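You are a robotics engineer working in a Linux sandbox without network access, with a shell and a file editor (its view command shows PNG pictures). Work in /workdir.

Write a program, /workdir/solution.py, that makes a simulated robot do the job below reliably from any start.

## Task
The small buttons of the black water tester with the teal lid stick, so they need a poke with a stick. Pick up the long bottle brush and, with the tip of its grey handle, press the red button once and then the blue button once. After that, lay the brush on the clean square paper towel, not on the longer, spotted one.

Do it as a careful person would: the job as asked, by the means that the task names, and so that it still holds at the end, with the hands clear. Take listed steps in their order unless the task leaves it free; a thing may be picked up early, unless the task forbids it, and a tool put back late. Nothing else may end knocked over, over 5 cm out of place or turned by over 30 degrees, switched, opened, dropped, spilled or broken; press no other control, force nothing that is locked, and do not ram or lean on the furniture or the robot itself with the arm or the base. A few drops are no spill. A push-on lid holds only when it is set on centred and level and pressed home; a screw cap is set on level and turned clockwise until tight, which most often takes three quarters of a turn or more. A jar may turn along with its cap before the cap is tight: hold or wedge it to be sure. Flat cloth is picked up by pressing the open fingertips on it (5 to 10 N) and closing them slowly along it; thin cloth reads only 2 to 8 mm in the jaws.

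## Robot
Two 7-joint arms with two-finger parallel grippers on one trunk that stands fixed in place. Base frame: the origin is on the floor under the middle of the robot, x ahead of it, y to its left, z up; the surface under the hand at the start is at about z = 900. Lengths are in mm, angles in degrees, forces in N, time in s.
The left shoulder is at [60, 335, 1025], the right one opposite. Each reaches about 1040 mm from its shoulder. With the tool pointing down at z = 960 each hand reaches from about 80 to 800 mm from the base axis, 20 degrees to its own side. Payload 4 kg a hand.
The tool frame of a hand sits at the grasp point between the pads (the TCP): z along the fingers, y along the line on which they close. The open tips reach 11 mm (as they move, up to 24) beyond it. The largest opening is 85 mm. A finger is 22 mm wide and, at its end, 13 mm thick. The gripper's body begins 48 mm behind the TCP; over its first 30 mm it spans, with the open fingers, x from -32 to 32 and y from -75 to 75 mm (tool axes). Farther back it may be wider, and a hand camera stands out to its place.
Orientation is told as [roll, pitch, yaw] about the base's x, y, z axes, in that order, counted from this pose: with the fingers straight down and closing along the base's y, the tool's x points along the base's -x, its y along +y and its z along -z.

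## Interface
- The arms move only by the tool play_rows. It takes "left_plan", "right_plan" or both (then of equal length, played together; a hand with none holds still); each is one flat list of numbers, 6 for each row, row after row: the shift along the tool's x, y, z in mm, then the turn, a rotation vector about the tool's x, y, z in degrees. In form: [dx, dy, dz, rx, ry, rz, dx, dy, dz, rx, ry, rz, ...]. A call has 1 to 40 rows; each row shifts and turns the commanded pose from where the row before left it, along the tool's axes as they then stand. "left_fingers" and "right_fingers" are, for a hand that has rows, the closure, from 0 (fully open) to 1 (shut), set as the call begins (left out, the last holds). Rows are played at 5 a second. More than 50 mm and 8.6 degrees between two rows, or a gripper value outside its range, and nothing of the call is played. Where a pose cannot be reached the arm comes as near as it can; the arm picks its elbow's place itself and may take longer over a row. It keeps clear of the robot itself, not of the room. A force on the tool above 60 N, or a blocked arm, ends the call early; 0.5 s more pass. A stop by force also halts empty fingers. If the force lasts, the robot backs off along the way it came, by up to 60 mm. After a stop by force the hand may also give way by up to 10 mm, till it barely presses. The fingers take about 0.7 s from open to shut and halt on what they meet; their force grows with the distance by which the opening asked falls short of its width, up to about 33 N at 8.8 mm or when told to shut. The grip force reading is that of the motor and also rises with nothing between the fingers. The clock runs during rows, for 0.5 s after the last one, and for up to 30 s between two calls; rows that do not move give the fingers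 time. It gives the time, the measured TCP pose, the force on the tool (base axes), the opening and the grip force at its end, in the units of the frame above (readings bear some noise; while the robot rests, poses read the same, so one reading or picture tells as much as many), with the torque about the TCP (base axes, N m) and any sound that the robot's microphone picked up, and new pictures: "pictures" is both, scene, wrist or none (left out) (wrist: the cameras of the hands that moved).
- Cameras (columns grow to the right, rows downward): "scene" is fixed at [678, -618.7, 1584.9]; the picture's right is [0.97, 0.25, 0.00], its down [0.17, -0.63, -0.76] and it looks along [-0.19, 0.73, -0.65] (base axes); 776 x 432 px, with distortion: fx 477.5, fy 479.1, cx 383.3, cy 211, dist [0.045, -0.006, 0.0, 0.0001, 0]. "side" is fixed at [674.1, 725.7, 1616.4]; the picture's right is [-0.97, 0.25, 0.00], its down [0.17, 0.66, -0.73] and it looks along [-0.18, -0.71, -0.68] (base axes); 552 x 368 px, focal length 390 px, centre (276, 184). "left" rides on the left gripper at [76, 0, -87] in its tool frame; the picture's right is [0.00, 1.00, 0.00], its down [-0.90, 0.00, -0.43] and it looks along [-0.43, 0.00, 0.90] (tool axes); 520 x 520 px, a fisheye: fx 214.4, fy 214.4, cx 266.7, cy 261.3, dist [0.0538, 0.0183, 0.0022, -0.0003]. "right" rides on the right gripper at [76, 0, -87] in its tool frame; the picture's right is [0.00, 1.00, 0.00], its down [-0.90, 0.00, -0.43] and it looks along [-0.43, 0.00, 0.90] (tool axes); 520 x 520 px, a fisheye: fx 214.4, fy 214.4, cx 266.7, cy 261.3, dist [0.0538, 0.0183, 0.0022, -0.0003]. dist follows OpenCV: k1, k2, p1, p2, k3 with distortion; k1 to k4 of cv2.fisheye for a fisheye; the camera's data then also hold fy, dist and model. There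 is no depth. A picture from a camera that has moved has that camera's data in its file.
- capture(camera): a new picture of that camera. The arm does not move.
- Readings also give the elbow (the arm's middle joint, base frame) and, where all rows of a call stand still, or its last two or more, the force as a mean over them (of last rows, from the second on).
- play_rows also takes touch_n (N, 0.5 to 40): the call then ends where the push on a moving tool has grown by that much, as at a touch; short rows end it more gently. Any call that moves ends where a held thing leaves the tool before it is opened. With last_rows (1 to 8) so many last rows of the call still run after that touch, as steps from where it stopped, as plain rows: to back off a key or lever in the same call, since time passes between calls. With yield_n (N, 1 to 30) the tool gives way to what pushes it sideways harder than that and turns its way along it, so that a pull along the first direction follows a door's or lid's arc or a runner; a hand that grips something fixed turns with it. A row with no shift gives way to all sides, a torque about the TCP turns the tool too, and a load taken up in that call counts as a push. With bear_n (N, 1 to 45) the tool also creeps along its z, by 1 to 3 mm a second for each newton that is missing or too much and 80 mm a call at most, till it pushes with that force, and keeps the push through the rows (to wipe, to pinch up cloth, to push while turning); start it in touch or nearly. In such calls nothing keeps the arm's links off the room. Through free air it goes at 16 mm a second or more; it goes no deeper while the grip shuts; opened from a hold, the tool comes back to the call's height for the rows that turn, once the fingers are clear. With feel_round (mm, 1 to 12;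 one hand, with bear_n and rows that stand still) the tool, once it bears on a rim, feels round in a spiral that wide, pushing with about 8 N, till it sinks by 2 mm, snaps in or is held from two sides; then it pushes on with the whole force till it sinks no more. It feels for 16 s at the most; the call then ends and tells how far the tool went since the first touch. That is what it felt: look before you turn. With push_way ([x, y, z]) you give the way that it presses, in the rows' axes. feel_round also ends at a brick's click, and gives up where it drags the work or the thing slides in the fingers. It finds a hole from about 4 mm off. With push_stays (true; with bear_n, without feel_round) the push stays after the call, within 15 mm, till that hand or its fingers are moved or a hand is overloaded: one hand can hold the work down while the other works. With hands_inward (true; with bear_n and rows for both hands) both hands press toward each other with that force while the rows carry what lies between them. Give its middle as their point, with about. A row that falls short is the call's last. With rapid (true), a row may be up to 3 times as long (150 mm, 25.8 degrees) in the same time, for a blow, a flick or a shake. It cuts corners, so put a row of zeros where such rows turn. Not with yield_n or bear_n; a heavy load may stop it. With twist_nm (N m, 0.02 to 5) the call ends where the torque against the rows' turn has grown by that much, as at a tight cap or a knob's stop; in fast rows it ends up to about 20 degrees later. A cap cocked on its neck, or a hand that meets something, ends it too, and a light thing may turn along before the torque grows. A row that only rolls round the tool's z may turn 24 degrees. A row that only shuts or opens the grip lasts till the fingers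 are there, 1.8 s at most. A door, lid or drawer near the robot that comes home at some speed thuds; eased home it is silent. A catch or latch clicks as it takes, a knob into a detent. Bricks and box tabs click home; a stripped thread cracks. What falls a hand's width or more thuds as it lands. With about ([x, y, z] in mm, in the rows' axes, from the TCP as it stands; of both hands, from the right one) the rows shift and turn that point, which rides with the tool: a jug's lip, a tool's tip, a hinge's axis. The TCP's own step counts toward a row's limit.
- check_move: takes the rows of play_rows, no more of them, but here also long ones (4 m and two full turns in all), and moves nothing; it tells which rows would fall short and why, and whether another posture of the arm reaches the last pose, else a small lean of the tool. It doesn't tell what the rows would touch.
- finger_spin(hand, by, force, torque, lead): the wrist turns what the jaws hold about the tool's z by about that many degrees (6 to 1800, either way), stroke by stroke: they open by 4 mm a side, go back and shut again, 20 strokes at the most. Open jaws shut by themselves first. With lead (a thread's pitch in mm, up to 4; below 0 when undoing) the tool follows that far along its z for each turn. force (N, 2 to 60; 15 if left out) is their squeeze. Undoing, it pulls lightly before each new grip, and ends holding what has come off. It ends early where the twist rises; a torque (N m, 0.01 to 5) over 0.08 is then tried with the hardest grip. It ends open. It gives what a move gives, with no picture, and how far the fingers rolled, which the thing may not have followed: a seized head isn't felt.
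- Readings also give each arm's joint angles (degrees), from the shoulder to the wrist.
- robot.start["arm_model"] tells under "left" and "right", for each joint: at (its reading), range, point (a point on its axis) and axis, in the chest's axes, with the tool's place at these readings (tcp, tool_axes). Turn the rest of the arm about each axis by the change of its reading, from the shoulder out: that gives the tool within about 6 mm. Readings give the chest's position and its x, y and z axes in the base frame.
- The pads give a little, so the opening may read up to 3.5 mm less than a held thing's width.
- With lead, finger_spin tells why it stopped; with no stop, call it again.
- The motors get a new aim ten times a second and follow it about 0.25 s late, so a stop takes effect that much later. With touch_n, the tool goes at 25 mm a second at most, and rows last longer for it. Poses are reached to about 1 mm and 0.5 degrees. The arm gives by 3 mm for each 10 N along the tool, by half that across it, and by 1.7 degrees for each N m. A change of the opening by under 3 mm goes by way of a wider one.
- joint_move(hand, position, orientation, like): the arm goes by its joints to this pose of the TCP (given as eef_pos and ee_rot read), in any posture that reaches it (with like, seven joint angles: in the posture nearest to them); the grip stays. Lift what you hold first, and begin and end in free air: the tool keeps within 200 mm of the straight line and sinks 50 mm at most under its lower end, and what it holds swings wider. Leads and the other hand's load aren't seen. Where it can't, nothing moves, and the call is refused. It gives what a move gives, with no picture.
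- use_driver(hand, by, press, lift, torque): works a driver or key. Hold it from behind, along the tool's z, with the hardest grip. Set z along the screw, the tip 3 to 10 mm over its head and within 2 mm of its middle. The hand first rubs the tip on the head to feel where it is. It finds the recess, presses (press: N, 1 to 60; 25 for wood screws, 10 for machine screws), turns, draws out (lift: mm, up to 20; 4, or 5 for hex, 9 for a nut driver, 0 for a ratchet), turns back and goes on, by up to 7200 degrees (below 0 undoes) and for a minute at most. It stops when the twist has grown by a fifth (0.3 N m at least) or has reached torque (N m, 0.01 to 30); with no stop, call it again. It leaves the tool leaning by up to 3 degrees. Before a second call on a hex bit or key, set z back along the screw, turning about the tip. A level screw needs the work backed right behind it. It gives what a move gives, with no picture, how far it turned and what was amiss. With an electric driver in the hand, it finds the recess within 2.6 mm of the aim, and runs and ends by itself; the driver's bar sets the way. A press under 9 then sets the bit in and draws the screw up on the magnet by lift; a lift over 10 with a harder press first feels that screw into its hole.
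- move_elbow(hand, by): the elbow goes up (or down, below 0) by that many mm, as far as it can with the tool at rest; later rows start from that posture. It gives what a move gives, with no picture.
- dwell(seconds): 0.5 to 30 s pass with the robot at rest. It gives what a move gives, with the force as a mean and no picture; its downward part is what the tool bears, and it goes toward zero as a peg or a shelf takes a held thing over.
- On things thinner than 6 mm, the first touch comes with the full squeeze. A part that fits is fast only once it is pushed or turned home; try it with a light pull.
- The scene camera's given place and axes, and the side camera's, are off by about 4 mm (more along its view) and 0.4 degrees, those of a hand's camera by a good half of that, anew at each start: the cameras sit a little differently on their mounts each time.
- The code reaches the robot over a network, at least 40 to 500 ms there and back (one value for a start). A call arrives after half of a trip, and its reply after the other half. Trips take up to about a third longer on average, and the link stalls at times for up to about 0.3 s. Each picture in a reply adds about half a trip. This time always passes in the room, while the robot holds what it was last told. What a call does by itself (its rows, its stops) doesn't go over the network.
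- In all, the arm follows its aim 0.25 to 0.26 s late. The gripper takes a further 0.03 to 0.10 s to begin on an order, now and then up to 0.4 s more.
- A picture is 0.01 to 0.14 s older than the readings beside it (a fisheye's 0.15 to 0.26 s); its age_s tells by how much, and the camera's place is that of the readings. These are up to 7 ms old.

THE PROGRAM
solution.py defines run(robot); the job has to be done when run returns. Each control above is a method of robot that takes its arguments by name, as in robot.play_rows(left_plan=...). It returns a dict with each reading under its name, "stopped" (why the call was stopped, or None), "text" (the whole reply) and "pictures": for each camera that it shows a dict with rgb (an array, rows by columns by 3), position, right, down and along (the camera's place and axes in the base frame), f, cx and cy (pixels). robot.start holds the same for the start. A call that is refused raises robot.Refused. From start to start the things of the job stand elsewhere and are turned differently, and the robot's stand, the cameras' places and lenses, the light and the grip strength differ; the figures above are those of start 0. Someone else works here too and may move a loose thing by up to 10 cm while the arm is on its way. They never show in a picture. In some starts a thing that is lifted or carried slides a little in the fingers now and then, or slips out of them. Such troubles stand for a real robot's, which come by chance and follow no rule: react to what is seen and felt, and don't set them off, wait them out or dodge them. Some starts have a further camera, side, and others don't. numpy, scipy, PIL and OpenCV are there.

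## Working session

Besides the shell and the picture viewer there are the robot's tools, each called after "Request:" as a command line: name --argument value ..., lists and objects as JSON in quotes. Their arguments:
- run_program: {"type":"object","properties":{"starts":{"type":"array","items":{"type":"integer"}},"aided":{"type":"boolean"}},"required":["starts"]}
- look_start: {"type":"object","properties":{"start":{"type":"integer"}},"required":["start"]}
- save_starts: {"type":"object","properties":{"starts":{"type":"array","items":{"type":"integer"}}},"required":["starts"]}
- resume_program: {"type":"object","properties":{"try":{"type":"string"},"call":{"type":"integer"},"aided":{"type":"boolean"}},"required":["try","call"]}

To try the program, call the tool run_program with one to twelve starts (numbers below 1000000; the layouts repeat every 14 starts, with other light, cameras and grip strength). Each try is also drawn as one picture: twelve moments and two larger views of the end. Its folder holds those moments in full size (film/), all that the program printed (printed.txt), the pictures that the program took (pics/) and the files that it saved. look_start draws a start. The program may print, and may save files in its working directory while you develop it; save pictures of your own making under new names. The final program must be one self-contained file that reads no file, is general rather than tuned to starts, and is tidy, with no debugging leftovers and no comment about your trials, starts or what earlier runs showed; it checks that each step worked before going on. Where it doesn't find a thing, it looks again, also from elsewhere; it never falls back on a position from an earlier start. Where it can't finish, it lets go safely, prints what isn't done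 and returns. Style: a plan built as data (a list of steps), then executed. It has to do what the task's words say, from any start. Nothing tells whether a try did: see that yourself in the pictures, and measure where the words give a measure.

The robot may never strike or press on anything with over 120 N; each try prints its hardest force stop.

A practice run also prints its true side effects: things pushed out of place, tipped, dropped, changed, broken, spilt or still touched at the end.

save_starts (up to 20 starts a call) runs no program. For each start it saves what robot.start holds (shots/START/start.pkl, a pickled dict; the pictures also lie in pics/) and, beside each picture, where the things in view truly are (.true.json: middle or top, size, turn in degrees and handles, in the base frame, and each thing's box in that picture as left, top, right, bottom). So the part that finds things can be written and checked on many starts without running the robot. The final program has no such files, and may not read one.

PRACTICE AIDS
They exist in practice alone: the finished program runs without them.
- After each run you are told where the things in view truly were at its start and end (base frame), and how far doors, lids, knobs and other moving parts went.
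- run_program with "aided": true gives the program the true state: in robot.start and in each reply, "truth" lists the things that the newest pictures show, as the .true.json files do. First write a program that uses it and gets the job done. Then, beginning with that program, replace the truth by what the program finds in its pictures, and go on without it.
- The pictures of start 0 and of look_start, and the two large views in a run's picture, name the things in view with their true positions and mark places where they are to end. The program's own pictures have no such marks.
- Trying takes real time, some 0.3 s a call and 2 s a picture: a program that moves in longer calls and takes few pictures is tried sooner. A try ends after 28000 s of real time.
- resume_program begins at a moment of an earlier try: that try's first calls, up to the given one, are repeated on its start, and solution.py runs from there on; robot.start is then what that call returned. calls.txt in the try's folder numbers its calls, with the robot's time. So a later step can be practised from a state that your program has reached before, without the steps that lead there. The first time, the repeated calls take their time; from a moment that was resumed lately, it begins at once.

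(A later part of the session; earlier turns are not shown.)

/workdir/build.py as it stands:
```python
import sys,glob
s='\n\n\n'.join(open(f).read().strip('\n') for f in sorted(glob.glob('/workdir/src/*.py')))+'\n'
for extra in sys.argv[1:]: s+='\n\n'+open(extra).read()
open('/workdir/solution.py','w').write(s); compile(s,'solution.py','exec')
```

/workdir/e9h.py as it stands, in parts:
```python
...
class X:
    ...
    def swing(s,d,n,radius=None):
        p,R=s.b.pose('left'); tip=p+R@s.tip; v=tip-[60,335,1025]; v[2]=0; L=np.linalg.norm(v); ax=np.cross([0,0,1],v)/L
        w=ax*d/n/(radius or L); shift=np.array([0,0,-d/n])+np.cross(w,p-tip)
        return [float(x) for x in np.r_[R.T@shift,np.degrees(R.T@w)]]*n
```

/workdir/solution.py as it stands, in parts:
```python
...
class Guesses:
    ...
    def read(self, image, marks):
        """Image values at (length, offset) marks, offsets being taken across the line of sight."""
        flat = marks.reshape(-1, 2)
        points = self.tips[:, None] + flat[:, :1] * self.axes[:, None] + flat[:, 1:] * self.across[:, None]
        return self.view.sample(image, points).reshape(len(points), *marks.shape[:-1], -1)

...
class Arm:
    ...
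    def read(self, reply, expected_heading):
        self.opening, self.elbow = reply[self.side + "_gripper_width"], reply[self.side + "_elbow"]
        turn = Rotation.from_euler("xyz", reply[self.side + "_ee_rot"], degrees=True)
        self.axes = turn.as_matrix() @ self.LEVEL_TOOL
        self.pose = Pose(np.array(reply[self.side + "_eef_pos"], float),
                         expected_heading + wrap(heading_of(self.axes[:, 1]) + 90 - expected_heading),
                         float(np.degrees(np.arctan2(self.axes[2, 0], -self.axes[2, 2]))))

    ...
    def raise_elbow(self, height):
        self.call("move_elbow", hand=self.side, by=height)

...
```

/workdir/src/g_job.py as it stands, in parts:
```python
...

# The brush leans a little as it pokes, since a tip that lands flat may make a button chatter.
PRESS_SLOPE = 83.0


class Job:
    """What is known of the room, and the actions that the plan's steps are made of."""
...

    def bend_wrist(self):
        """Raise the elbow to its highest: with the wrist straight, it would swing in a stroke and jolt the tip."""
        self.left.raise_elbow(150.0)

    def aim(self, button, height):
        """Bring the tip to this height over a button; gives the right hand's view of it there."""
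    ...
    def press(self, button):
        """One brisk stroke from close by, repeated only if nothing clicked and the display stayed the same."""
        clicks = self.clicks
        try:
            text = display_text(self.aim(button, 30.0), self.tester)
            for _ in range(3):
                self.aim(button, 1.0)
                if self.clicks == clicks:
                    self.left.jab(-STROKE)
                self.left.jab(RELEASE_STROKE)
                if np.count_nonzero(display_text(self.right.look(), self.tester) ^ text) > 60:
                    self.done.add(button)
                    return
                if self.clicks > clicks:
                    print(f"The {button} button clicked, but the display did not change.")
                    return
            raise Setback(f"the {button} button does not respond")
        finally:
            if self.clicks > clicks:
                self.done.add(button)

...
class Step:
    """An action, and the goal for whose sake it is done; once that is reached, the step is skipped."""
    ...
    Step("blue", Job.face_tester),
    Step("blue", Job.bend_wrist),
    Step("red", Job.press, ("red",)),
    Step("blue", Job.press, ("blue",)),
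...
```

```bash
cd /workdir && for f in runs/053_*/dev.txt; do echo $f; grep -h "bend_wrist\|face_tester play_ l\|click" $f | cut -c1-200| tail -4; done; cat runs/053_start304/dev.txt | sed -n '/bend_wrist/,/lay_on/p' | cut -c1-200
```

```text
runs/053_start108/dev.txt
[50.5] face_tester play_ l n=6 p=[ 667  121 1077] F=[-0.3, 0.0, -0.9] w=24.6 q=[-37  36 -61 105 -70   4 108] e=[ 250  483 1369]  
[52.5] bend_wrist move_ l n=0 p=[ 667  122 1077] F=[-0.4, 0.3, -1.1] w=24.6 q=[-18  25 -29 105 -92  23 120] e=[ 228  390 1407]  
[58.7] press play_ l n=3 p=[ 779   58 1035] F=[-0.8, 0.1, 20.1] w=24.6 q=[ -9  43 -32  85 -84  12 116] e=[ 340  382 1333] click 
[65.4] press play_ l n=3 p=[ 778   99 1035] F=[-0.8, 1.4, 20.5] w=24.6 q=[-10  42 -25  88 -93  23 125] e=[ 334  384 1340] click 
runs/053_start206/dev.txt
[52.3] face_tester play_ l n=6 p=[ 669  117 1083] F=[-0.3, 0.2, -1.1] w=24.2 q=[-34  33 -56 104 -70   7 105] e=[ 245  461 1378]  
[54.1] bend_wrist move_ l n=0 p=[ 670  116 1082] F=[0.3, -0.9, -0.1] w=24.2 q=[-17  25 -29 104 -88  22 116] e=[ 226  386 1411]  
[64.1] press play_ l n=3 p=[ 776   55 1036] F=[-0.4, 0.1, 20.4] w=24.2 q=[-22  55 -61  86 -77  -5 125] e=[ 372  466 1273] click 
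[71.5] press play_ l n=3 p=[ 781  100 1036] F=[-0.5, -0.5, 21.1] w=24.2 q=[-20  47 -43  88 -94  12 135] e=[ 346  444 1315] click 
runs/053_start301/dev.txt
[97.2] face_tester play_ l n=6 p=[ 717  118 1078] F=[0.0, -0.4, -0.4] w=24.1 q=[-19  32 -34  95 -74  19 105] e=[ 266  408 1382]  
[98.3] bend_wrist move_ l n=0 p=[ 717  117 1077] F=[-0.1, -0.5, -1.1] w=24.1 q=[-15  31 -27  95 -78  22 107] e=[ 262  389 1388]  
[107.0] press play_ l n=3 p=[ 828   56 1041] F=[-0.7, 0.0, 15.9] w=24.1 q=[ -3  47 -23  73 -67  19  95] e=[ 361  351 1317] click 
[114.2] press play_ l n=3 p=[ 827   98 1040] F=[-0.3, 0.7, 17.5] w=24.1 q=[-10  47 -28  77 -75  20 108] e=[ 362  390 1313] click 
runs/053_start303/dev.txt
[58.0] face_tester play_ l n=6 p=[ 666  167 1071] F=[0.9, 0.0, -0.7] w=24.3 q=[-47  44 -74 105  35   6  12] e=[ 249  550 1331]  
[63.3] bend_wrist move_ l n=0 p=[ 666  167 1071] F=[-0.2, -0.2, -0.4] w=24.3 q=[-31  28 -40 105 -80  22 116] e=[ 222  439 1398]  
[72.5] press play_ l n=3 p=[ 778  104 1034] F=[-0.3, -0.4, 18.8] w=24.3 q=[-17  44 -38  87 -73  13 111] e=[ 335  425 1328] click 
[80.2] press play_ l n=3 p=[ 777  147 1033] F=[-0.1, -0.1, 20.4] w=24.3 q=[-21  44 -33  90 -90  22 128] e=[ 329  441 1329] click 
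runs/053_start304/dev.txt
[53.4] face_tester play_ l n=6 p=[ 666  124 1082] F=[-0.6, 0.3, 0.1] w=24.3 q=[-36  34 -59 105 -73   6 110] e=[ 242  474 1375]  
[55.6] bend_wrist move_ l n=0 p=[ 666  123 1082] F=[-0.7, 0.6, -0.9] w=24.3 q=[-12  23 -21 106 -92  26 118] e=[ 220  372 1411]  
[62.1] press play_ l n=3 p=[ 779   59 1033] F=[-1.4, 0.4, 18.7] w=24.3 q=[ -5  42 -23  86 -92  18 120] e=[ 338  358 1341] click 
[68.9] press play_ l n=3 p=[ 778  100 1032] F=[-0.9, 0.2, 19.0] w=24.3 q=[ -5  40 -16  89 -99  28 127] e=[ 330  361 1344] click 
runs/053_start305/dev.txt
[93.8] face_tester play_ l n=6 p=[ 720  118 1082] F=[0.4, 0.5, -0.8] w=23.8 q=[ -8  30 -23  82 -27  32  53] e=[ 270  364 1390]  
[95.3] bend_wrist move_ l n=0 p=[ 718  118 1083] F=[-0.8, 0.3, -1.2] w=23.8 q=[  1  28  -9  82 -40  35  62] e=[ 256  330 1394]  
[105.9] press play_ l n=3 p=[ 831   55 1046] F=[-0.1, -2.3, 18.5] w=23.8 q=[  8  46  -6  60 -37  35  56] e=[ 354  292 1318] click 
[114.6] press play_ l n=3 p=[ 830   99 1046] F=[0.0, -0.1, 18.1] w=23.8 q=[  1  44 -12  64 -42  32  65] e=[ 352  333 1328] click 
runs/053_start310/dev.txt
[61.7] face_tester play_ l n=6 p=[ 771  121 1080] F=[-1.5, -0.7, -0.8] w=24.4 q=[-25  47 -61  76  25  27  19] e=[ 332  470 1313]  
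[65.1] bend_wrist move_ l n=0 p=[ 771  121 1080] F=[0.3, 0.1, 0.2] w=24.4 q=[ -6  35 -18  77 -42  30  68] e=[ 297  364 1370]  
[78.3] press play_ l n=3 p=[ 879   60 1034] F=[-2.1, 0.0, 16.2] w=24.4 q=[  4  53 -12  51 -36  34  57] e=[ 395  309 1279] click 
[86.2] press play_ l n=3 p=[ 881  101 1034] F=[-2.4, -1.2, 16.0] w=24.4 q=[ -1  53 -14  54 -40  34  66] e=[ 394  338 1281] click 
runs/053_start311/dev.txt
[57.3] face_tester play_ l n=6 p=[ 718  119 1080] F=[0.0, 0.8, -1.4] w=24.1 q=[-21  33 -37  95 -72  17 103] e=[ 268  417 1381]  
[59.0] bend_wrist move_ l n=0 p=[ 718  119 1080] F=[-0.9, -0.9, -0.8] w=24.1 q=[ -6  29 -14  96 -85  29 109] e=[ 258  357 1392]  
[67.3] press play_ l n=3 p=[ 828   55 1042] F=[-0.8, -1.0, 17.3] w=24.1 q=[  3  45 -12  74 -78  24 101] e=[ 355  321 1323] click 
[77.7] press play_ l n=3 p=[ 828   99 1042] F=[-0.5, 0.1, 18.7] w=24.1 q=[ -2  45 -12  77 -86  28 110] e=[ 352  345 1324] click 
[55.6] bend_wrist move_ l n=0 p=[ 666  123 1082] F=[-0.7, 0.6, -0.9] w=24.3 q=[-12  23 -21 106 -92  26 118] e=[ 220  372 1411]  
[57.6] press.aim play_ l n=7 p=[ 778   59 1066] F=[0.4, 0.0, 0.2] w=24.3 q=[  0  37 -16  83 -78  21 100] e=[ 315  335 1360]  
    #12 fit_held score 0.91 tip [782.5  54.4 996.2] hd -43 shift [ 0.5 -0.5  2.2] 0.2 ERR [-1.9 -0.9  0.8] 1.5 (0.9s)
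    #12 display_text lit 0 (0.0s)
[59.9] press.aim play_ l n=3 p=[ 778   61 1041] F=[0.7, -0.1, -1.1] w=24.3 q=[ -2  40 -19  85 -83  20 108] e=[ 327  350 1347]  
    #13 fit_held score 0.81 tip [781.7  57.  969.8] hd -44 shift [-0.5  0.5 -1.5] 0.1 ERR [-1.1 -0.8 -0.7] 1.4 (0.8s)
[62.1] press play_ l n=3 p=[ 779   59 1033] F=[-1.4, 0.4, 18.7] w=24.3 q=[ -5  42 -23  86 -92  18 120] e=[ 338  358 1341] click 
[63.4] press play_ l n=3 p=[ 779   62 1053] F=[1.4, 0.3, -0.3] w=24.3 q=[  2  38 -11  84 -83  24 104] e=[ 317  326 1356]  
    #14 display_text lit 935 (0.1s)
[64.8] press.aim play_ l n=3 p=[ 779  102 1070] F=[0.3, -1.0, -0.8] w=24.3 q=[ -1  36  -9  84 -79  29 101] e=[ 306  340 1368]  
    #15 fit_held score 0.88 tip [ 780.9  100.1 1001.2] hd -44 shift [-2.1  2.   2.7] 2.4 ERR [-2.5  0.3  0.5] 1.1 (0.7s)
    #15 display_text lit 934 (0.0s)
[66.9] press.aim play_ l n=3 p=[ 778  104 1039] F=[0.0, 0.1, -0.3] w=24.3 q=[ -5  39 -14  88 -92  28 118] e=[ 322  359 1351]  
    #16 fit_held score 0.87 tip [782.2  99.5 969.5] hd -40 shift [ 0.8 -0.7 -1.2] 0.4 ERR [-1.7  0.6  0.1] 1.1 (0.6s)
[68.9] press play_ l n=3 p=[ 778  100 1032] F=[-0.9, 0.2, 19.0] w=24.3 q=[ -5  40 -16  89 -99  28 127] e=[ 330  361 1344] click 
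[70.2] press play_ l n=3 p=[ 780  102 1054] F=[1.0, -0.1, -0.3] w=24.3 q=[ -4  38 -14  86 -88  28 113] e=[ 318  353 1357]  
    #17 display_text lit 676 (0.1s)
[72.8] lay_on_towel play_ l n=9 p=[ 525  227 1002] F=[-0.7, 0.2, -0.5] w=24.3 q=[-30  25  -9 125 -85  58 146] e=[ 213  420 1409]  
```

```bash
cd /workdir && cat runs/053_start206/dev.txt | sed -n '/bend_wrist/,/lay_on/p' | cut -c1-200; cat runs/053_start108/dev.txt | sed -n '/bend_wrist/,/lay_on/p' | cut -c1-200
```

```text
[54.1] bend_wrist move_ l n=0 p=[ 670  116 1082] F=[0.3, -0.9, -0.1] w=24.2 q=[-17  25 -29 104 -88  22 116] e=[ 226  386 1411]  
[55.9] press.aim play_ l n=6 p=[ 777   60 1074] F=[-0.1, 0.3, 0.3] w=24.2 q=[ -2  37 -19  82 -69  21  93] e=[ 312  343 1360]  
    #12 fit_held score 0.94 tip [778.   59.5 999.8] hd -42 shift [-1.8  1.7  3.3] 2.1 ERR [ 0.6 -0.8 -0.9] 0.5 (0.7s)
    #12 display_text lit 0 (0.0s)
[57.9] press.aim play_ l n=3 p=[ 776   58 1044] F=[-0.4, -0.9, -0.5] w=24.2 q=[-12  44 -36  86 -79  11 112] e=[ 343  398 1333]  
    #13 fit_held score 0.92 tip [777.6  56.1 971.1] hd -41 shift [-0.8  0.7  1.1] 0.2 ERR [-1.8  0.7  0.8] 0.7 (0.7s)
[59.8] press.aim play_ l n=2 p=[ 778   57 1043] F=[0.1, -0.1, -1.1] w=24.2 q=[-13  45 -39  86 -81   9 116] e=[ 343  401 1329]  
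    #14 fit_held score 0.93 tip [781.4  55.1 968.5] hd -46 shift [ 0.5 -0.5 -1.3] 0.0 ERR [-0.4  0.3 -0.8] 0.5 (0.9s)
[61.8] press.aim play_ l n=2 p=[ 777   58 1045] F=[0.1, 0.4, -0.3] w=24.2 q=[-11  43 -36  85 -78  11 111] e=[ 337  391 1336]  
    #15 fit_held score 0.93 tip [779.4  55.7 971.2] hd -42 shift [-0.2  0.2  0.6] 0.2 ERR [-0.5 -0.2 -0.3] 0.3 (0.8s)
[64.1] press play_ l n=3 p=[ 776   55 1036] F=[-0.4, 0.1, 20.4] w=24.2 q=[-22  55 -61  86 -77  -5 125] e=[ 372  466 1273] click 
[65.7] press play_ l n=3 p=[ 777   56 1060] F=[-1.2, -0.7, -1.4] w=24.2 q=[ -9  41 -31  84 -76  14 106] e=[ 329  378 1343]  
    #16 display_text lit 666 (0.1s)
[67.2] press.aim play_ l n=3 p=[ 778  101 1072] F=[-0.9, 0.2, -1.5] w=24.2 q=[-12  39 -28  85 -72  20 102] e=[ 316  391 1353]  
    #17 fit_held score 0.89 tip [779.3  98.8 998.2] hd -42 shift [-0.4  0.4 -0. ] 0.9 ERR [-1.6  0.5 -0.3] 0.8 (0.6s)
    #17 display_text lit 685 (0.0s)
[69.2] press.aim play_ l n=3 p=[ 777  102 1043] F=[1.0, 0.1, -0.7] w=24.2 q=[-18  44 -38  88 -83  14 120] e=[ 333  423 1332]  
    #18 fit_held score 0.92 tip [780.1  98.9 970.6] hd -43 shift [-0.3  0.2  1. ] 0.1 ERR [-0.8 -0.4  0.2] 1.1 (0.9s)
[71.5] press play_ l n=3 p=[ 781  100 1036] F=[-0.5, -0.5, 21.1] w=24.2 q=[-20  47 -43  88 -94  12 135] e=[ 346  444 1315] click 
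[72.9] press play_ l n=3 p=[ 780  102 1056] F=[1.1, 0.3, -1.4] w=24.2 q=[-15  42 -32  86 -81  18 114] e=[ 325  405 1340]  
    #19 display_text lit 442 (0.1s)
[75.6] lay_on_towel play_ l n=9 p=[ 525  221 1015] F=[-0.7, 0.2, -0.8] w=24.2 q=[-48  28 -34 124 -82  47 143] e=[ 185  476 1400]  
[52.5] bend_wrist move_ l n=0 p=[ 667  122 1077] F=[-0.4, 0.3, -1.1] w=24.6 q=[-18  25 -29 105 -92  23 120] e=[ 228  390 1407]  
[54.8] press.aim play_ l n=7 p=[ 778   55 1074] F=[0.4, -0.6, -0.8] w=24.6 q=[ -1  37 -18  82 -70  21  92] e=[ 314  338 1360]  
    #12 fit_held score 0.93 tip [ 780.8   52.9 1001.1] hd -43 shift [ 0.1 -0.1  0.5] 0.6 ERR [-0.1  0.  -1.3] 0.7 (0.6s)
    #12 display_text lit 0 (0.0s)
[56.7] press.aim play_ l n=3 p=[ 778   59 1042] F=[0.8, -0.1, -0.8] w=24.6 q=[ -5  41 -25  84 -76  16 104] e=[ 329  357 1346]  
    #13 fit_held score 0.88 tip [780.3  56.7 969.8] hd -43 shift [-0.1  0.   0.8] 0.5 ERR [-0.6  1.4  0.4] 0.3 (0.7s)
[58.7] press play_ l n=3 p=[ 779   58 1035] F=[-0.8, 0.1, 20.1] w=24.6 q=[ -9  43 -32  85 -84  12 116] e=[ 340  382 1333] click 
[60.0] press play_ l n=3 p=[ 778   59 1059] F=[-0.6, -0.6, -0.7] w=24.6 q=[ -1  38 -17  83 -74  21  98] e=[ 318  336 1356]  
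    #14 display_text lit 429 (0.1s)
[61.4] press.aim play_ l n=3 p=[ 776  102 1069] F=[0.2, 0.5, 0.1] w=24.6 q=[ -6  37 -17  84 -74  25  99] e=[ 305  358 1363]  
    #15 fit_held score 0.90 tip [776.9 101.1 997.8] hd -42 shift [-1.3  1.2  1. ] 1.8 ERR [-1.1  0.3  0.2] 0.2 (0.6s)
    #15 display_text lit 403 (0.0s)
[63.3] press.aim play_ l n=3 p=[ 776  101 1041] F=[0.1, -0.6, -0.9] w=24.6 q=[ -9  40 -22  87 -86  23 116] e=[ 327  380 1350]  
    #16 fit_held score 0.90 tip [779.2  98.3 970.7] hd -42 shift [-0.  0.  1.] 0.2 ERR [-1.2  0.9  1.3] 0.2 (0.8s)
[65.4] press play_ l n=3 p=[ 778   99 1035] F=[-0.8, 1.4, 20.5] w=24.6 q=[-10  42 -25  88 -93  23 125] e=[ 334  384 1340] click 
[66.7] press play_ l n=3 p=[ 782  100 1055] F=[-0.2, 0.3, -0.5] w=24.6 q=[ -5  38 -16  85 -84  26 110] e=[ 318  360 1355]  
    #17 display_text lit 242 (0.1s)
[69.2] lay_on_towel play_ l n=9 p=[ 520  222 1012] F=[-0.4, 0.6, -0.4] w=24.6 q=[-32  23 -12 126 -84  56 143] e=[ 193  420 1412]  
```

```bash
cd /workdir && python - <<'E'
p='src/g_job.py'; s=open(p).read()
s=s.replace('''    def bend_wrist(self):
        """Raise the elbow to its highest: with the wrist straight, it would swing in a stroke and jolt the tip."""
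        self.left.raise_elbow(150.0)

''','')
s=s.replace('''    Step("blue", Job.bend_wrist),
''','')
s=s.replace('''            for _ in range(3):
                self.aim(button, 1.0)
''','''            for _ in range(3):
                self.left.raise_elbow(ELBOW_LIFT)
                self.aim(button, 1.0)
''')
s=s.replace('''# The brush leans a little as it pokes, since a tip that lands flat may make a button chatter.
PRESS_SLOPE = 83.0
''','''# For a smooth poke the brush leans a little, so that its tip does not land flat, and the elbow
# is lifted as far as it goes, so that the wrist is bent and the elbow need not swing.
PRESS_SLOPE = 83.0
ELBOW_LIFT = 150.0
''')
open(p,'w').write(s)
E
python build.py shim.py; grep -n "raise_elbow\|bend_wrist\|ELBOW_LIFT" solution.py; rm -rf runs/053_*/pics
```

```text
601:            self.raise_elbow(LOWEST_ELBOW_Z + 80.0 - self.elbow[2])
603:    def raise_elbow(self, height):
717:ELBOW_LIFT = 150.0
879:                self.left.raise_elbow(ELBOW_LIFT)
```

Request:
run_program --starts '[108,206,303,304,317,301]' --aided true

```text
start 108: the program ran to its end; ended at 98 s after 55 calls; force stops 0; side effects: none; picture: runs/054_start108/film.png
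truly, at the start (base frame, mm): bottle brush middle [410.0, 12.0, 932.0], turned -84.0 degrees; power button middle [780.0, 55.0, 966.0], slid to -0.0 (shut 0.0, open 3.0); zero button middle [780.0, 98.0, 966.0], slid to -0.0 (shut 0.0, open 3.0); spare paper towel middle [450.0, 350.0, 900.0]; chlorine comparator middle [628.0, 454.0, 947.0], turned -96.0 degrees; yellow dropper cap middle [740.0, 340.0, 971.0], turned -85.0 degrees; yellow dropper cap middle [740.0, 410.0, 971.0], turned -82.0 degrees; dpd dye dropper middle [740.0, 340.0, 940.0], turned -85.0 degrees; dpd buffer dropper middle [740.0, 410.0, 940.0], turned -82.0 degrees; red dropper cap middle [740.0, 480.0, 971.0], turned -79.0 degrees; phenol red dropper middle [740.0, 480.0, 940.0], turned -79.0 degrees; blue dropper cap middle [850.0, 340.0, 971.0], turned -94.0 degrees; blue dropper cap middle [850.0, 410.0, 971.0], turned -91.0 degrees; edta titrant dropper middle [850.0, 340.0, 940.0], turned -94.0 degrees
truly, at the end (base frame, mm): bottle brush middle [449.0, 346.0, 933.0], turned -46.0 degrees; power button middle [780.0, 55.0, 966.0], slid to -0.0 (shut 0.0, open 3.0); zero button middle [780.0, 98.0, 966.0], slid to -0.0 (shut 0.0, open 3.0); spare paper towel middle [450.0, 350.0, 900.0]; chlorine tablet middle [695.0, -280.0, 911.0], turned -90.0 degrees; chlorine comparator middle [628.0, 454.0, 947.0], turned -96.0 degrees; tablet tub middle [723.0, -280.0, 930.0], turned -90.0 degrees; chlorine tablet middle [723.0, -252.0, 911.0], turned -90.0 degrees; yellow dropper cap middle [740.0, 340.0, 971.0], turned -85.0 degrees
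truly, parts that move: power button slides from 0 (shut) to 3 (open) mm: -0 at the start, -0 to 3 on the way, -0 at the end; zero button slides from 0 (shut) to 3 (open) mm: -0 at the start, -0 to 3 on the way, -0 at the end; read button slides from 0 (shut) to 3 (open) mm: -0 at the start, -0 to -0 on the way, -0 at the end; photometer lid turns from 0 (shut) to 88 (open) degrees: -0 at the start, -0 to -0 on the way, -0 at the end; left test bench cupboard door turns from 0 (shut) to 94 (open) degrees: 0 at the start, 0 to 0 on the way, 0 at the end
Done: both buttons are pressed and the brush lies on the clean towel.

start 206: the program ran to its end; ended at 101 s after 57 calls; force stops 0; side effects: none; picture: runs/054_start206/film.png
truly, at the start (base frame, mm): bottle brush middle [410.0, 12.0, 932.0], turned -84.0 degrees; power button middle [780.0, 55.0, 966.0], slid to -0.0 (shut 0.0, open 3.0); zero button middle [780.0, 98.0, 966.0], slid to -0.0 (shut 0.0, open 3.0); spare paper towel middle [450.0, 350.0, 900.0]
truly, at the end (base frame, mm): bottle brush middle [450.0, 355.0, 933.0], turned -46.0 degrees; power button middle [780.0, 55.0, 966.0], slid to -0.0 (shut 0.0, open 3.0); zero button middle [780.0, 98.0, 966.0], slid to -0.0 (shut 0.0, open 3.0); spare paper towel middle [450.0, 350.0, 900.0]; chlorine comparator middle [628.0, 454.0, 947.0], turned -96.0 degrees; tablet tub middle [723.0, -280.0, 930.0], turned -90.0 degrees; chlorine tablet middle [723.0, -252.0, 911.0], turned -90.0 degrees; yellow dropper cap middle [740.0, 340.0, 971.0], turned -85.0 degrees
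truly, parts that move: power button slides from 0 (shut) to 3 (open) mm: -0 at the start, -0 to 3 on the way, -0 at the end; zero button slides from 0 (shut) to 3 (open) mm: -0 at the start, -0 to 3 on the way, -0 at the end; read button slides from 0 (shut) to 3 (open) mm: -0 at the start, -0 to -0 on the way, -0 at the end; photometer lid turns from 0 (shut) to 88 (open) degrees: -0 at the start, -0 to -0 on the way, -0 at the end; left test bench cupboard door turns from 0 (shut) to 94 (open) degrees: 0 at the start, 0 to 0 on the way, 0 at the end
Done: both buttons are pressed and the brush lies on the clean towel.

start 303: the program ran to its end; ended at 115 s after 56 calls; force stops 0; side effects: none; picture: runs/054_start303/film.png
truly, at the start (base frame, mm): bottle brush middle [469.0, -58.0, 932.0], turned 102.0 degrees; power button middle [780.0, 105.0, 966.0], slid to -0.0 (shut 0.0, open 3.0); zero button middle [780.0, 148.0, 966.0], slid to -0.0 (shut 0.0, open 3.0); spare paper towel middle [450.0, 400.0, 900.0]; chlorine comparator middle [628.0, 504.0, 947.0], turned -96.0 degrees; yellow dropper cap middle [740.0, 390.0, 971.0], turned -85.0 degrees; chlorine tablet middle [617.0, -202.0, 911.0], turned -90.0 degrees; tablet tub middle [617.0, -230.0, 930.0], turned -90.0 degrees; pool thermometer middle [637.0, -100.0, 907.0], turned -70.0 degrees; yellow dropper cap middle [740.0, 460.0, 971.0], turned -82.0 degrees; dpd dye dropper middle [740.0, 390.0, 940.0], turned -85.0 degrees; chlorine tablet middle [617.0, -258.0, 911.0], turned -90.0 degrees; chlorine tablet middle [645.0, -230.0, 911.0], turned -90.0 degrees; dpd buffer dropper middle [740.0, 460.0, 940.0], turned -82.0 degrees; red dropper cap middle [740.0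, 530.0, 971.0], turned -79.0 degrees; phenol red dropper middle [740.0, 530.0, 940.0], turned -79.0 degrees
truly, at the end (base frame, mm): bottle brush middle [454.0, 396.0, 933.0], turned -46.0 degrees; power button middle [780.0, 105.0, 966.0], slid to -0.0 (shut 0.0, open 3.0); zero button middle [780.0, 148.0, 966.0], slid to -0.0 (shut 0.0, open 3.0); spare paper towel middle [451.0, 399.0, 900.0]; chlorine tablet middle [589.0, -230.0, 911.0], turned -90.0 degrees; tablet tub middle [617.0, -230.0, 930.0], turned -90.0 degrees; chlorine tablet middle [617.0, -202.0, 911.0], turned -90.0 degrees; chlorine tablet middle [617.0, -258.0, 911.0], turned -90.0 degrees; chlorine tablet middle [645.0, -230.0, 911.0], turned -90.0 degrees; pool thermometer middle [637.0, -100.0, 907.0], turned -70.0 degrees; spare sample bottle cap middle [757.0, -220.0, 1023.0], turned -84.0 degrees; spare sample bottle middle [757.0, -220.0, 964.0], turned -84.0 degrees
truly, parts that move: power button slides from 0 (shut) to 3 (open) mm: -0 at the start, -0 to 3 on the way, -0 at the end; zero button slides from 0 (shut) to 3 (open) mm: -0 at the start, -0 to 3 on the way, -0 at the end; read button slides from 0 (shut) to 3 (open) mm: -0 at the start, -0 to -0 on the way, -0 at the end; photometer lid turns from 0 (shut) to 88 (open) degrees: -0 at the start, -0 to -0 on the way, -0 at the end; left test bench cupboard door turns from 0 (shut) to 94 (open) degrees: 0 at the start, 0 to 0 on the way, 0 at the end
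Done: both buttons are pressed and the brush lies on the clean towel.

start 304: the program ran to its end; ended at 133 s after 75 calls; force stops 0; side effects: none; picture: runs/054_start304/film.png
truly, at the start (base frame, mm): bottle brush middle [410.0, 12.0, 932.0], turned -84.0 degrees; power button middle [780.0, 55.0, 966.0], slid to -0.0 (shut 0.0, open 3.0); zero button middle [780.0, 98.0, 966.0], slid to -0.0 (shut 0.0, open 3.0); spare paper towel middle [450.0, 350.0, 900.0]; chlorine tablet middle [695.0, -280.0, 911.0], turned -90.0 degrees; pool thermometer middle [743.0, -150.0, 907.0], turned -70.0 degrees; chlorine tablet middle [723.0, -252.0, 911.0], turned -90.0 degrees; tablet tub middle [723.0, -280.0, 930.0], turned -90.0 degrees; read button middle [780.0, 5.0, 966.0], slid to -0.0 (shut 0.0, open 3.0); chlorine comparator middle [628.0, 454.0, 947.0], turned -96.0 degrees; chlorine tablet middle [723.0, -308.0, 911.0], turned -90.0 degrees; yellow dropper cap middle [740.0, 340.0, 971.0], turned -85.0 degrees; chlorine tablet middle [751.0, -280.0, 911.0], turned -90.0 degrees; top right test bench drawer middle [651.0, -163.0, 769.0], slid to 0.0 (shut 0.0, open 655.0); dpd dye dropper middle [740.0, 340.0, 940.0], turned -85.0 degrees; yellow dropper cap middle [740.0, 410.0, 971.0], turned -82.0 degrees
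truly, at the end (base frame, mm): bottle brush middle [449.0, 349.0, 933.0], turned -47.0 degrees; power button middle [780.0, 55.0, 966.0], slid to -0.0 (shut 0.0, open 3.0); zero button middle [780.0, 98.0, 966.0], slid to -0.0 (shut 0.0, open 3.0); spare paper towel middle [451.0, 349.0, 900.0]; chlorine tablet middle [695.0, -280.0, 911.0], turned -90.0 degrees; chlorine comparator middle [628.0, 454.0, 947.0], turned -96.0 degrees; tablet tub middle [723.0, -280.0, 930.0], turned -90.0 degrees; chlorine tablet middle [723.0, -252.0, 911.0], turned -90.0 degrees; yellow dropper cap middle [740.0, 340.0, 971.0], turned -85.0 degrees
truly, parts that move: power button slides from 0 (shut) to 3 (open) mm: -0 at the start, -0 to 3 on the way, -0 at the end; zero button slides from 0 (shut) to 3 (open) mm: -0 at the start, -0 to 3 on the way, -0 at the end; read button slides from 0 (shut) to 3 (open) mm: -0 at the start, -0 to -0 on the way, -0 at the end; top right test bench drawer slides from 0 (shut) to 655 (open) mm: 0 at the start, 0 to 0 on the way, 0 at the end; photometer lid turns from 0 (shut) to 88 (open) degrees: -0 at the start, -0 to -0 on the way, -0 at the end; left test bench cupboard door turns from 0 (shut) to 94 (open) degrees: 0 at the start, 0 to 0 on the way, 0 at the end
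Setback: the brush is not where it was seen.
Done: both buttons are pressed and the brush lies on the clean towel.

start 317: the program ran to its end; ended at 113 s after 60 calls; force stops 0; side effects: none; picture: runs/054_start317/film.png
truly, at the start (base frame, mm): bottle brush middle [469.0, -58.0, 932.0], turned 102.0 degrees; power button middle [780.0, 105.0, 966.0], slid to -0.0 (shut 0.0, open 3.0); zero button middle [780.0, 148.0, 966.0], slid to -0.0 (shut 0.0, open 3.0); spare paper towel middle [450.0, 400.0, 900.0]; chlorine tablet middle [589.0, -230.0, 911.0], turned -90.0 degrees; pool thermometer middle [637.0, -100.0, 907.0], turned -70.0 degrees; chlorine tablet middle [617.0, -202.0, 911.0], turned -90.0 degrees; tablet tub middle [617.0, -230.0, 930.0], turned -90.0 degrees; chlorine tablet middle [617.0, -258.0, 911.0], turned -90.0 degrees; chlorine tablet middle [645.0, -230.0, 911.0], turned -90.0 degrees; spare sample bottle cap middle [757.0, -220.0, 1023.0], turned -84.0 degrees
truly, at the end (base frame, mm): bottle brush middle [446.0, 399.0, 931.0], turned -45.0 degrees; power button middle [780.0, 105.0, 966.0], slid to -0.0 (shut 0.0, open 3.0); zero button middle [780.0, 148.0, 966.0], slid to -0.0 (shut 0.0, open 3.0); spare paper towel middle [450.0, 400.0, 900.0]; chlorine tablet middle [589.0, -230.0, 911.0], turned -90.0 degrees; tablet tub middle [617.0, -230.0, 930.0], turned -90.0 degrees; chlorine tablet middle [617.0, -202.0, 911.0], turned -90.0 degrees; chlorine tablet middle [617.0, -258.0, 911.0], turned -90.0 degrees; chlorine tablet middle [645.0, -230.0, 911.0], turned -90.0 degrees; pool thermometer middle [637.0, -100.0, 907.0], turned -70.0 degrees; spare sample bottle cap middle [757.0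, -220.0, 1023.0], turned -84.0 degrees; spare sample bottle middle [757.0, -220.0, 964.0], turned -84.0 degrees
truly, parts that move: power button slides from 0 (shut) to 3 (open) mm: -0 at the start, -0 to 3 on the way, -0 at the end; zero button slides from 0 (shut) to 3 (open) mm: -0 at the start, -0 to 3 on the way, -0 at the end; read button slides from 0 (shut) to 3 (open) mm: -0 at the start, -0 to -0 on the way, -0 at the end; photometer lid turns from 0 (shut) to 88 (open) degrees: -0 at the start, -0 to -0 on the way, -0 at the end; left test bench cupboard door turns from 0 (shut) to 94 (open) degrees: 0 at the start, 0 to 0 on the way, 0 at the end
Done: both buttons are pressed and the brush lies on the clean towel.

start 301: the program ran to its end; ended at 115 s after 63 calls; force stops 0; side effects: none; picture: runs/054_start301/film.png
truly, at the start (base frame, mm): bottle brush middle [543.0, 133.0, 932.0], turned 173.0 degrees; power button middle [830.0, 55.0, 966.0], slid to -0.0 (shut 0.0, open 3.0); zero button middle [830.0, 98.0, 966.0], slid to -0.0 (shut 0.0, open 3.0); spare paper towel middle [500.0, 350.0, 900.0]; pool thermometer middle [730.0, -178.0, 907.0], turned -70.0 degrees; chlorine comparator middle [678.0, 454.0, 947.0], turned -96.0 degrees; chlorine tablet middle [710.0, -280.0, 911.0], turned -90.0 degrees; read button middle [830.0, 5.0, 966.0], slid to -0.0 (shut 0.0, open 3.0); chlorine tablet middle [682.0, -308.0, 911.0], turned -90.0 degrees; tablet tub middle [710.0, -308.0, 930.0], turned -90.0 degrees
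truly, at the end (base frame, mm): bottle brush middle [501.0, 348.0, 933.0], turned -48.0 degrees; power button middle [830.0, 55.0, 966.0], slid to -0.0 (shut 0.0, open 3.0); zero button middle [830.0, 98.0, 966.0], slid to -0.0 (shut 0.0, open 3.0); spare paper towel middle [500.0, 349.0, 900.0]; chlorine tablet middle [682.0, -308.0, 911.0], turned -90.0 degrees; chlorine tablet middle [710.0, -280.0, 911.0], turned -90.0 degrees; tablet tub middle [710.0, -308.0, 930.0], turned -90.0 degrees; pool thermometer middle [730.0, -178.0, 907.0], turned -70.0 degrees; chlorine tablet middle [710.0, -336.0, 911.0], turned -90.0 degrees
truly, parts that move: power button slides from 0 (shut) to 3 (open) mm: -0 at the start, -0 to 3 on the way, -0 at the end; zero button slides from 0 (shut) to 3 (open) mm: -0 at the start, -0 to 3 on the way, -0 at the end; read button slides from 0 (shut) to 3 (open) mm: -0 at the start, -0 to -0 on the way, -0 at the end; photometer lid turns from 0 (shut) to 88 (open) degrees: -0 at the start, -0 to -0 on the way, -0 at the end; left test bench cupboard door turns from 0 (shut) to 94 (open) degrees: 0 at the start, 0 to 0 on the way, 0 at the end
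Done: both buttons are pressed and the brush lies on the clean towel.
```

```bash
cd /workdir && for f in runs/054_*/dev.txt; do echo $f; grep -h -B2 "click" $f | grep -v "#\|--" | cut -c1-200; done; grep -h "press move_" runs/054_*/dev.txt | cut -c1-160
```

```text
runs/054_start108/dev.txt
[58.1] press.aim play_ l n=3 p=[ 778   60 1042] F=[1.1, 0.2, -0.4] w=24.6 q=[ -7  42 -28  84 -74  15 104] e=[ 334  370 1345]  
[60.2] press play_ l n=3 p=[ 779   59 1034] F=[0.4, 0.2, 19.6] w=24.6 q=[-12  45 -37  85 -82  10 117] e=[ 345  398 1324] click 
[66.4] press.aim play_ l n=3 p=[ 776  103 1039] F=[-0.6, -0.2, 0.1] w=24.6 q=[  0  38  -8  88 -94  30 118] e=[ 320  338 1359]  
[68.5] press play_ l n=3 p=[ 778  101 1033] F=[-3.3, 0.5, 20.8] w=24.6 q=[  -1   39   -9   89 -100   31  125] e=[ 325  340 1353] click 
runs/054_start206/dev.txt
[57.9] press.aim play_ l n=3 p=[ 775   59 1044] F=[0.2, -0.3, -1.3] w=24.2 q=[ -7  41 -28  85 -76  15 105] e=[ 331  368 1344]  
[60.1] press play_ l n=3 p=[ 777   57 1036] F=[-0.5, 1.2, 20.3] w=24.2 q=[-13  45 -39  86 -82   9 118] e=[ 348  404 1325] click 
[68.4] press.aim play_ l n=2 p=[ 777  103 1042] F=[0.0, 0.4, -1.5] w=24.2 q=[ -1  38  -9  87 -91  29 115] e=[ 318  338 1359]  
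[70.7] press play_ l n=3 p=[ 778  101 1036] F=[-1.2, 0.5, 19.6] w=24.2 q=[ -2  39 -10  89 -98  30 123] e=[ 322  346 1350] click 
runs/054_start301/dev.txt
[65.4] press.aim play_ l n=3 p=[ 828   57 1048] F=[0.3, -0.4, -0.7] w=24.3 q=[ -1  45 -18  72 -63  22  88] e=[ 357  340 1324]  
[67.7] press play_ l n=3 p=[ 828   55 1041] F=[-1.1, -0.6, 18.1] w=24.3 q=[ -4  47 -24  74 -67  18  95] e=[ 365  356 1313] click 
[79.4] press.aim play_ l n=2 p=[ 828  100 1050] F=[0.3, -0.1, -0.9] w=24.3 q=[ -5  44 -18  73 -65  25  92] e=[ 350  361 1328]  
[81.7] press play_ l n=3 p=[ 828   98 1041] F=[-0.2, -0.4, 17.3] w=24.3 q=[ -8  46 -23  75 -69  22 100] e=[ 357  377 1319] click 
runs/054_start303/dev.txt
[69.6] press.aim play_ l n=3 p=[ 777  108 1042] F=[0.8, -0.4, -0.4] w=24.3 q=[-11  40 -24  85 -74  22 105] e=[ 322  384 1350]  
[71.8] press play_ l n=3 p=[ 778  106 1034] F=[0.4, 0.9, 22.2] w=24.3 q=[-14  42 -29  86 -81  19 115] e=[ 330  402 1338] click 
[78.2] press.aim play_ l n=3 p=[ 777  151 1042] F=[0.6, 0.1, -0.4] w=24.3 q=[-11  39 -16  86 -81  30 110] e=[ 319  383 1354]  
[80.4] press play_ l n=3 p=[ 778  149 1034] F=[0.8, 0.2, 20.2] w=24.3 q=[-12  40 -18  88 -86  29 119] e=[ 323  391 1347] click 
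runs/054_start304/dev.txt
[89.3] press.aim play_ l n=3 p=[ 778   58 1044] F=[-0.9, -0.2, -0.9] w=24.5 q=[ -6  41 -27  84 -75  16 103] e=[ 333  366 1346]  
[91.4] press play_ l n=3 p=[ 778   57 1035] F=[-1.1, 0.3, 20.3] w=24.5 q=[-13  46 -40  85 -78   8 115] e=[ 348  406 1321] click 
[99.3] press.aim play_ l n=2 p=[ 778  102 1042] F=[-0.5, 0.2, -0.9] w=24.5 q=[ -4  39 -15  87 -88  27 114] e=[ 319  355 1356]  
[101.4] press play_ l n=3 p=[ 780   99 1035] F=[0.4, 0.2, 20.2] w=24.5 q=[ -5  40 -16  88 -95  26 124] e=[ 328  360 1349] click 
runs/054_start317/dev.txt
[67.9] press.aim play_ l n=3 p=[ 778  111 1042] F=[0.4, 0.6, -0.6] w=24.1 q=[-12  40 -26  86 -77  21 108] e=[ 321  391 1349]  
[70.0] press play_ l n=3 p=[ 779  108 1036] F=[0.4, 0.1, 22.5] w=24.1 q=[-13  42 -29  87 -86  19 120] e=[ 330  402 1339] click 
[78.0] press.aim play_ l n=2 p=[ 777  153 1039] F=[-0.4, -0.2, -0.8] w=23.7 q=[-16  41 -23  90 -92  29 125] e=[ 323  410 1346]  
[80.5] press play_ l n=3 p=[ 778  151 1034] F=[-0.3, -0.6, 21.8] w=23.7 q=[-17  42 -25  91 -98  29 134] e=[ 328  421 1336] click 
[56.9] press move_ l n=0 p=[ 776   56 1073] F=[-0.2, -0.2, -1.0] w=24.6 q=[ -3  38 -22  82 -70  19  94] e=[ 314  350 1358]  
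[65.2] press move_ l n=0 p=[ 775  102 1068] F=[0.4, -0.8, -0.1] w=24.6 q=[  2  35  -4  84 -82  32 102] e=[ 303  325 1368]  
[56.6] press move_ l n=0 p=[ 776   62 1072] F=[0.4, -0.4, -0.2] w=24.2 q=[ -4  38 -22  83 -70  20  95] e=[ 316  352 1361]  
[65.1] press move_ l n=0 p=[ 775  102 1072] F=[0.2, -0.3, 0.0] w=24.2 q=[  1  35  -5  84 -82  31 103] e=[ 303  331 1369]  
[64.2] press move_ l n=0 p=[ 827   57 1074] F=[-1.0, 0.0, -0.8] w=24.3 q=[  1  43 -14  70 -60  25  83] e=[ 347  330 1333]  
[72.3] press move_ l n=0 p=[ 828   99 1076] F=[-0.3, 0.3, -0.6] w=24.3 q=[ -4  43 -17  71 -60  28  85] e=[ 343  357 1336]  
[68.3] press move_ l n=0 p=[ 778  107 1068] F=[-0.5, 0.1, -1.3] w=24.3 q=[ -8  38 -21  83 -71  24  98] e=[ 316  372 1358]  
[76.9] press move_ l n=0 p=[ 778  149 1071] F=[0.3, 0.7, -0.8] w=24.3 q=[ -8  36 -12  83 -74  33 100] e=[ 304  371 1365]  
[88.1] press move_ l n=0 p=[ 776   58 1071] F=[0.9, 0.4, -0.9] w=24.5 q=[ -3  38 -21  82 -66  20  91] e=[ 316  347 1360]  
[96.4] press move_ l n=0 p=[ 776  101 1071] F=[-0.4, 0.1, -0.5] w=24.5 q=[ -2  36 -12  84 -77  28 100] e=[ 306  342 1366]  
[66.7] press move_ l n=0 p=[ 778  111 1072] F=[1.0, 0.3, -1.7] w=24.1 q=[ -8  37 -20  83 -70  25  97] e=[ 308  373 1363]  
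[74.6] press move_ l n=0 p=[ 778  153 1072] F=[-0.5, 0.9, -0.3] w=23.7 q=[-10  36 -15  84 -74  32 101] e=[ 305  379 1362]  
```

```bash
cd /workdir && sed -i 's/^CAMERA_WATCHES = .*/CAMERA_WATCHES = (-119.0, -130.0, 85.0)/; s/^PRESS_HEADING = .*/PRESS_HEADING = -50.0/; s/^WATCH_HEADING = .*/WATCH_HEADING = 40.0/' src/g_job.py && python build.py shim.py && grep -n "^CAMERA_WATCHES\|_HEADING =" solution.py; rm -rf runs/054_*/pics
```

```text
709:CAMERA_WATCHES = (-119.0, -130.0, 85.0)
710:STAND_HEADING = -55.0
711:PRESS_HEADING = -50.0
712:WATCH_HEADING = 40.0
```

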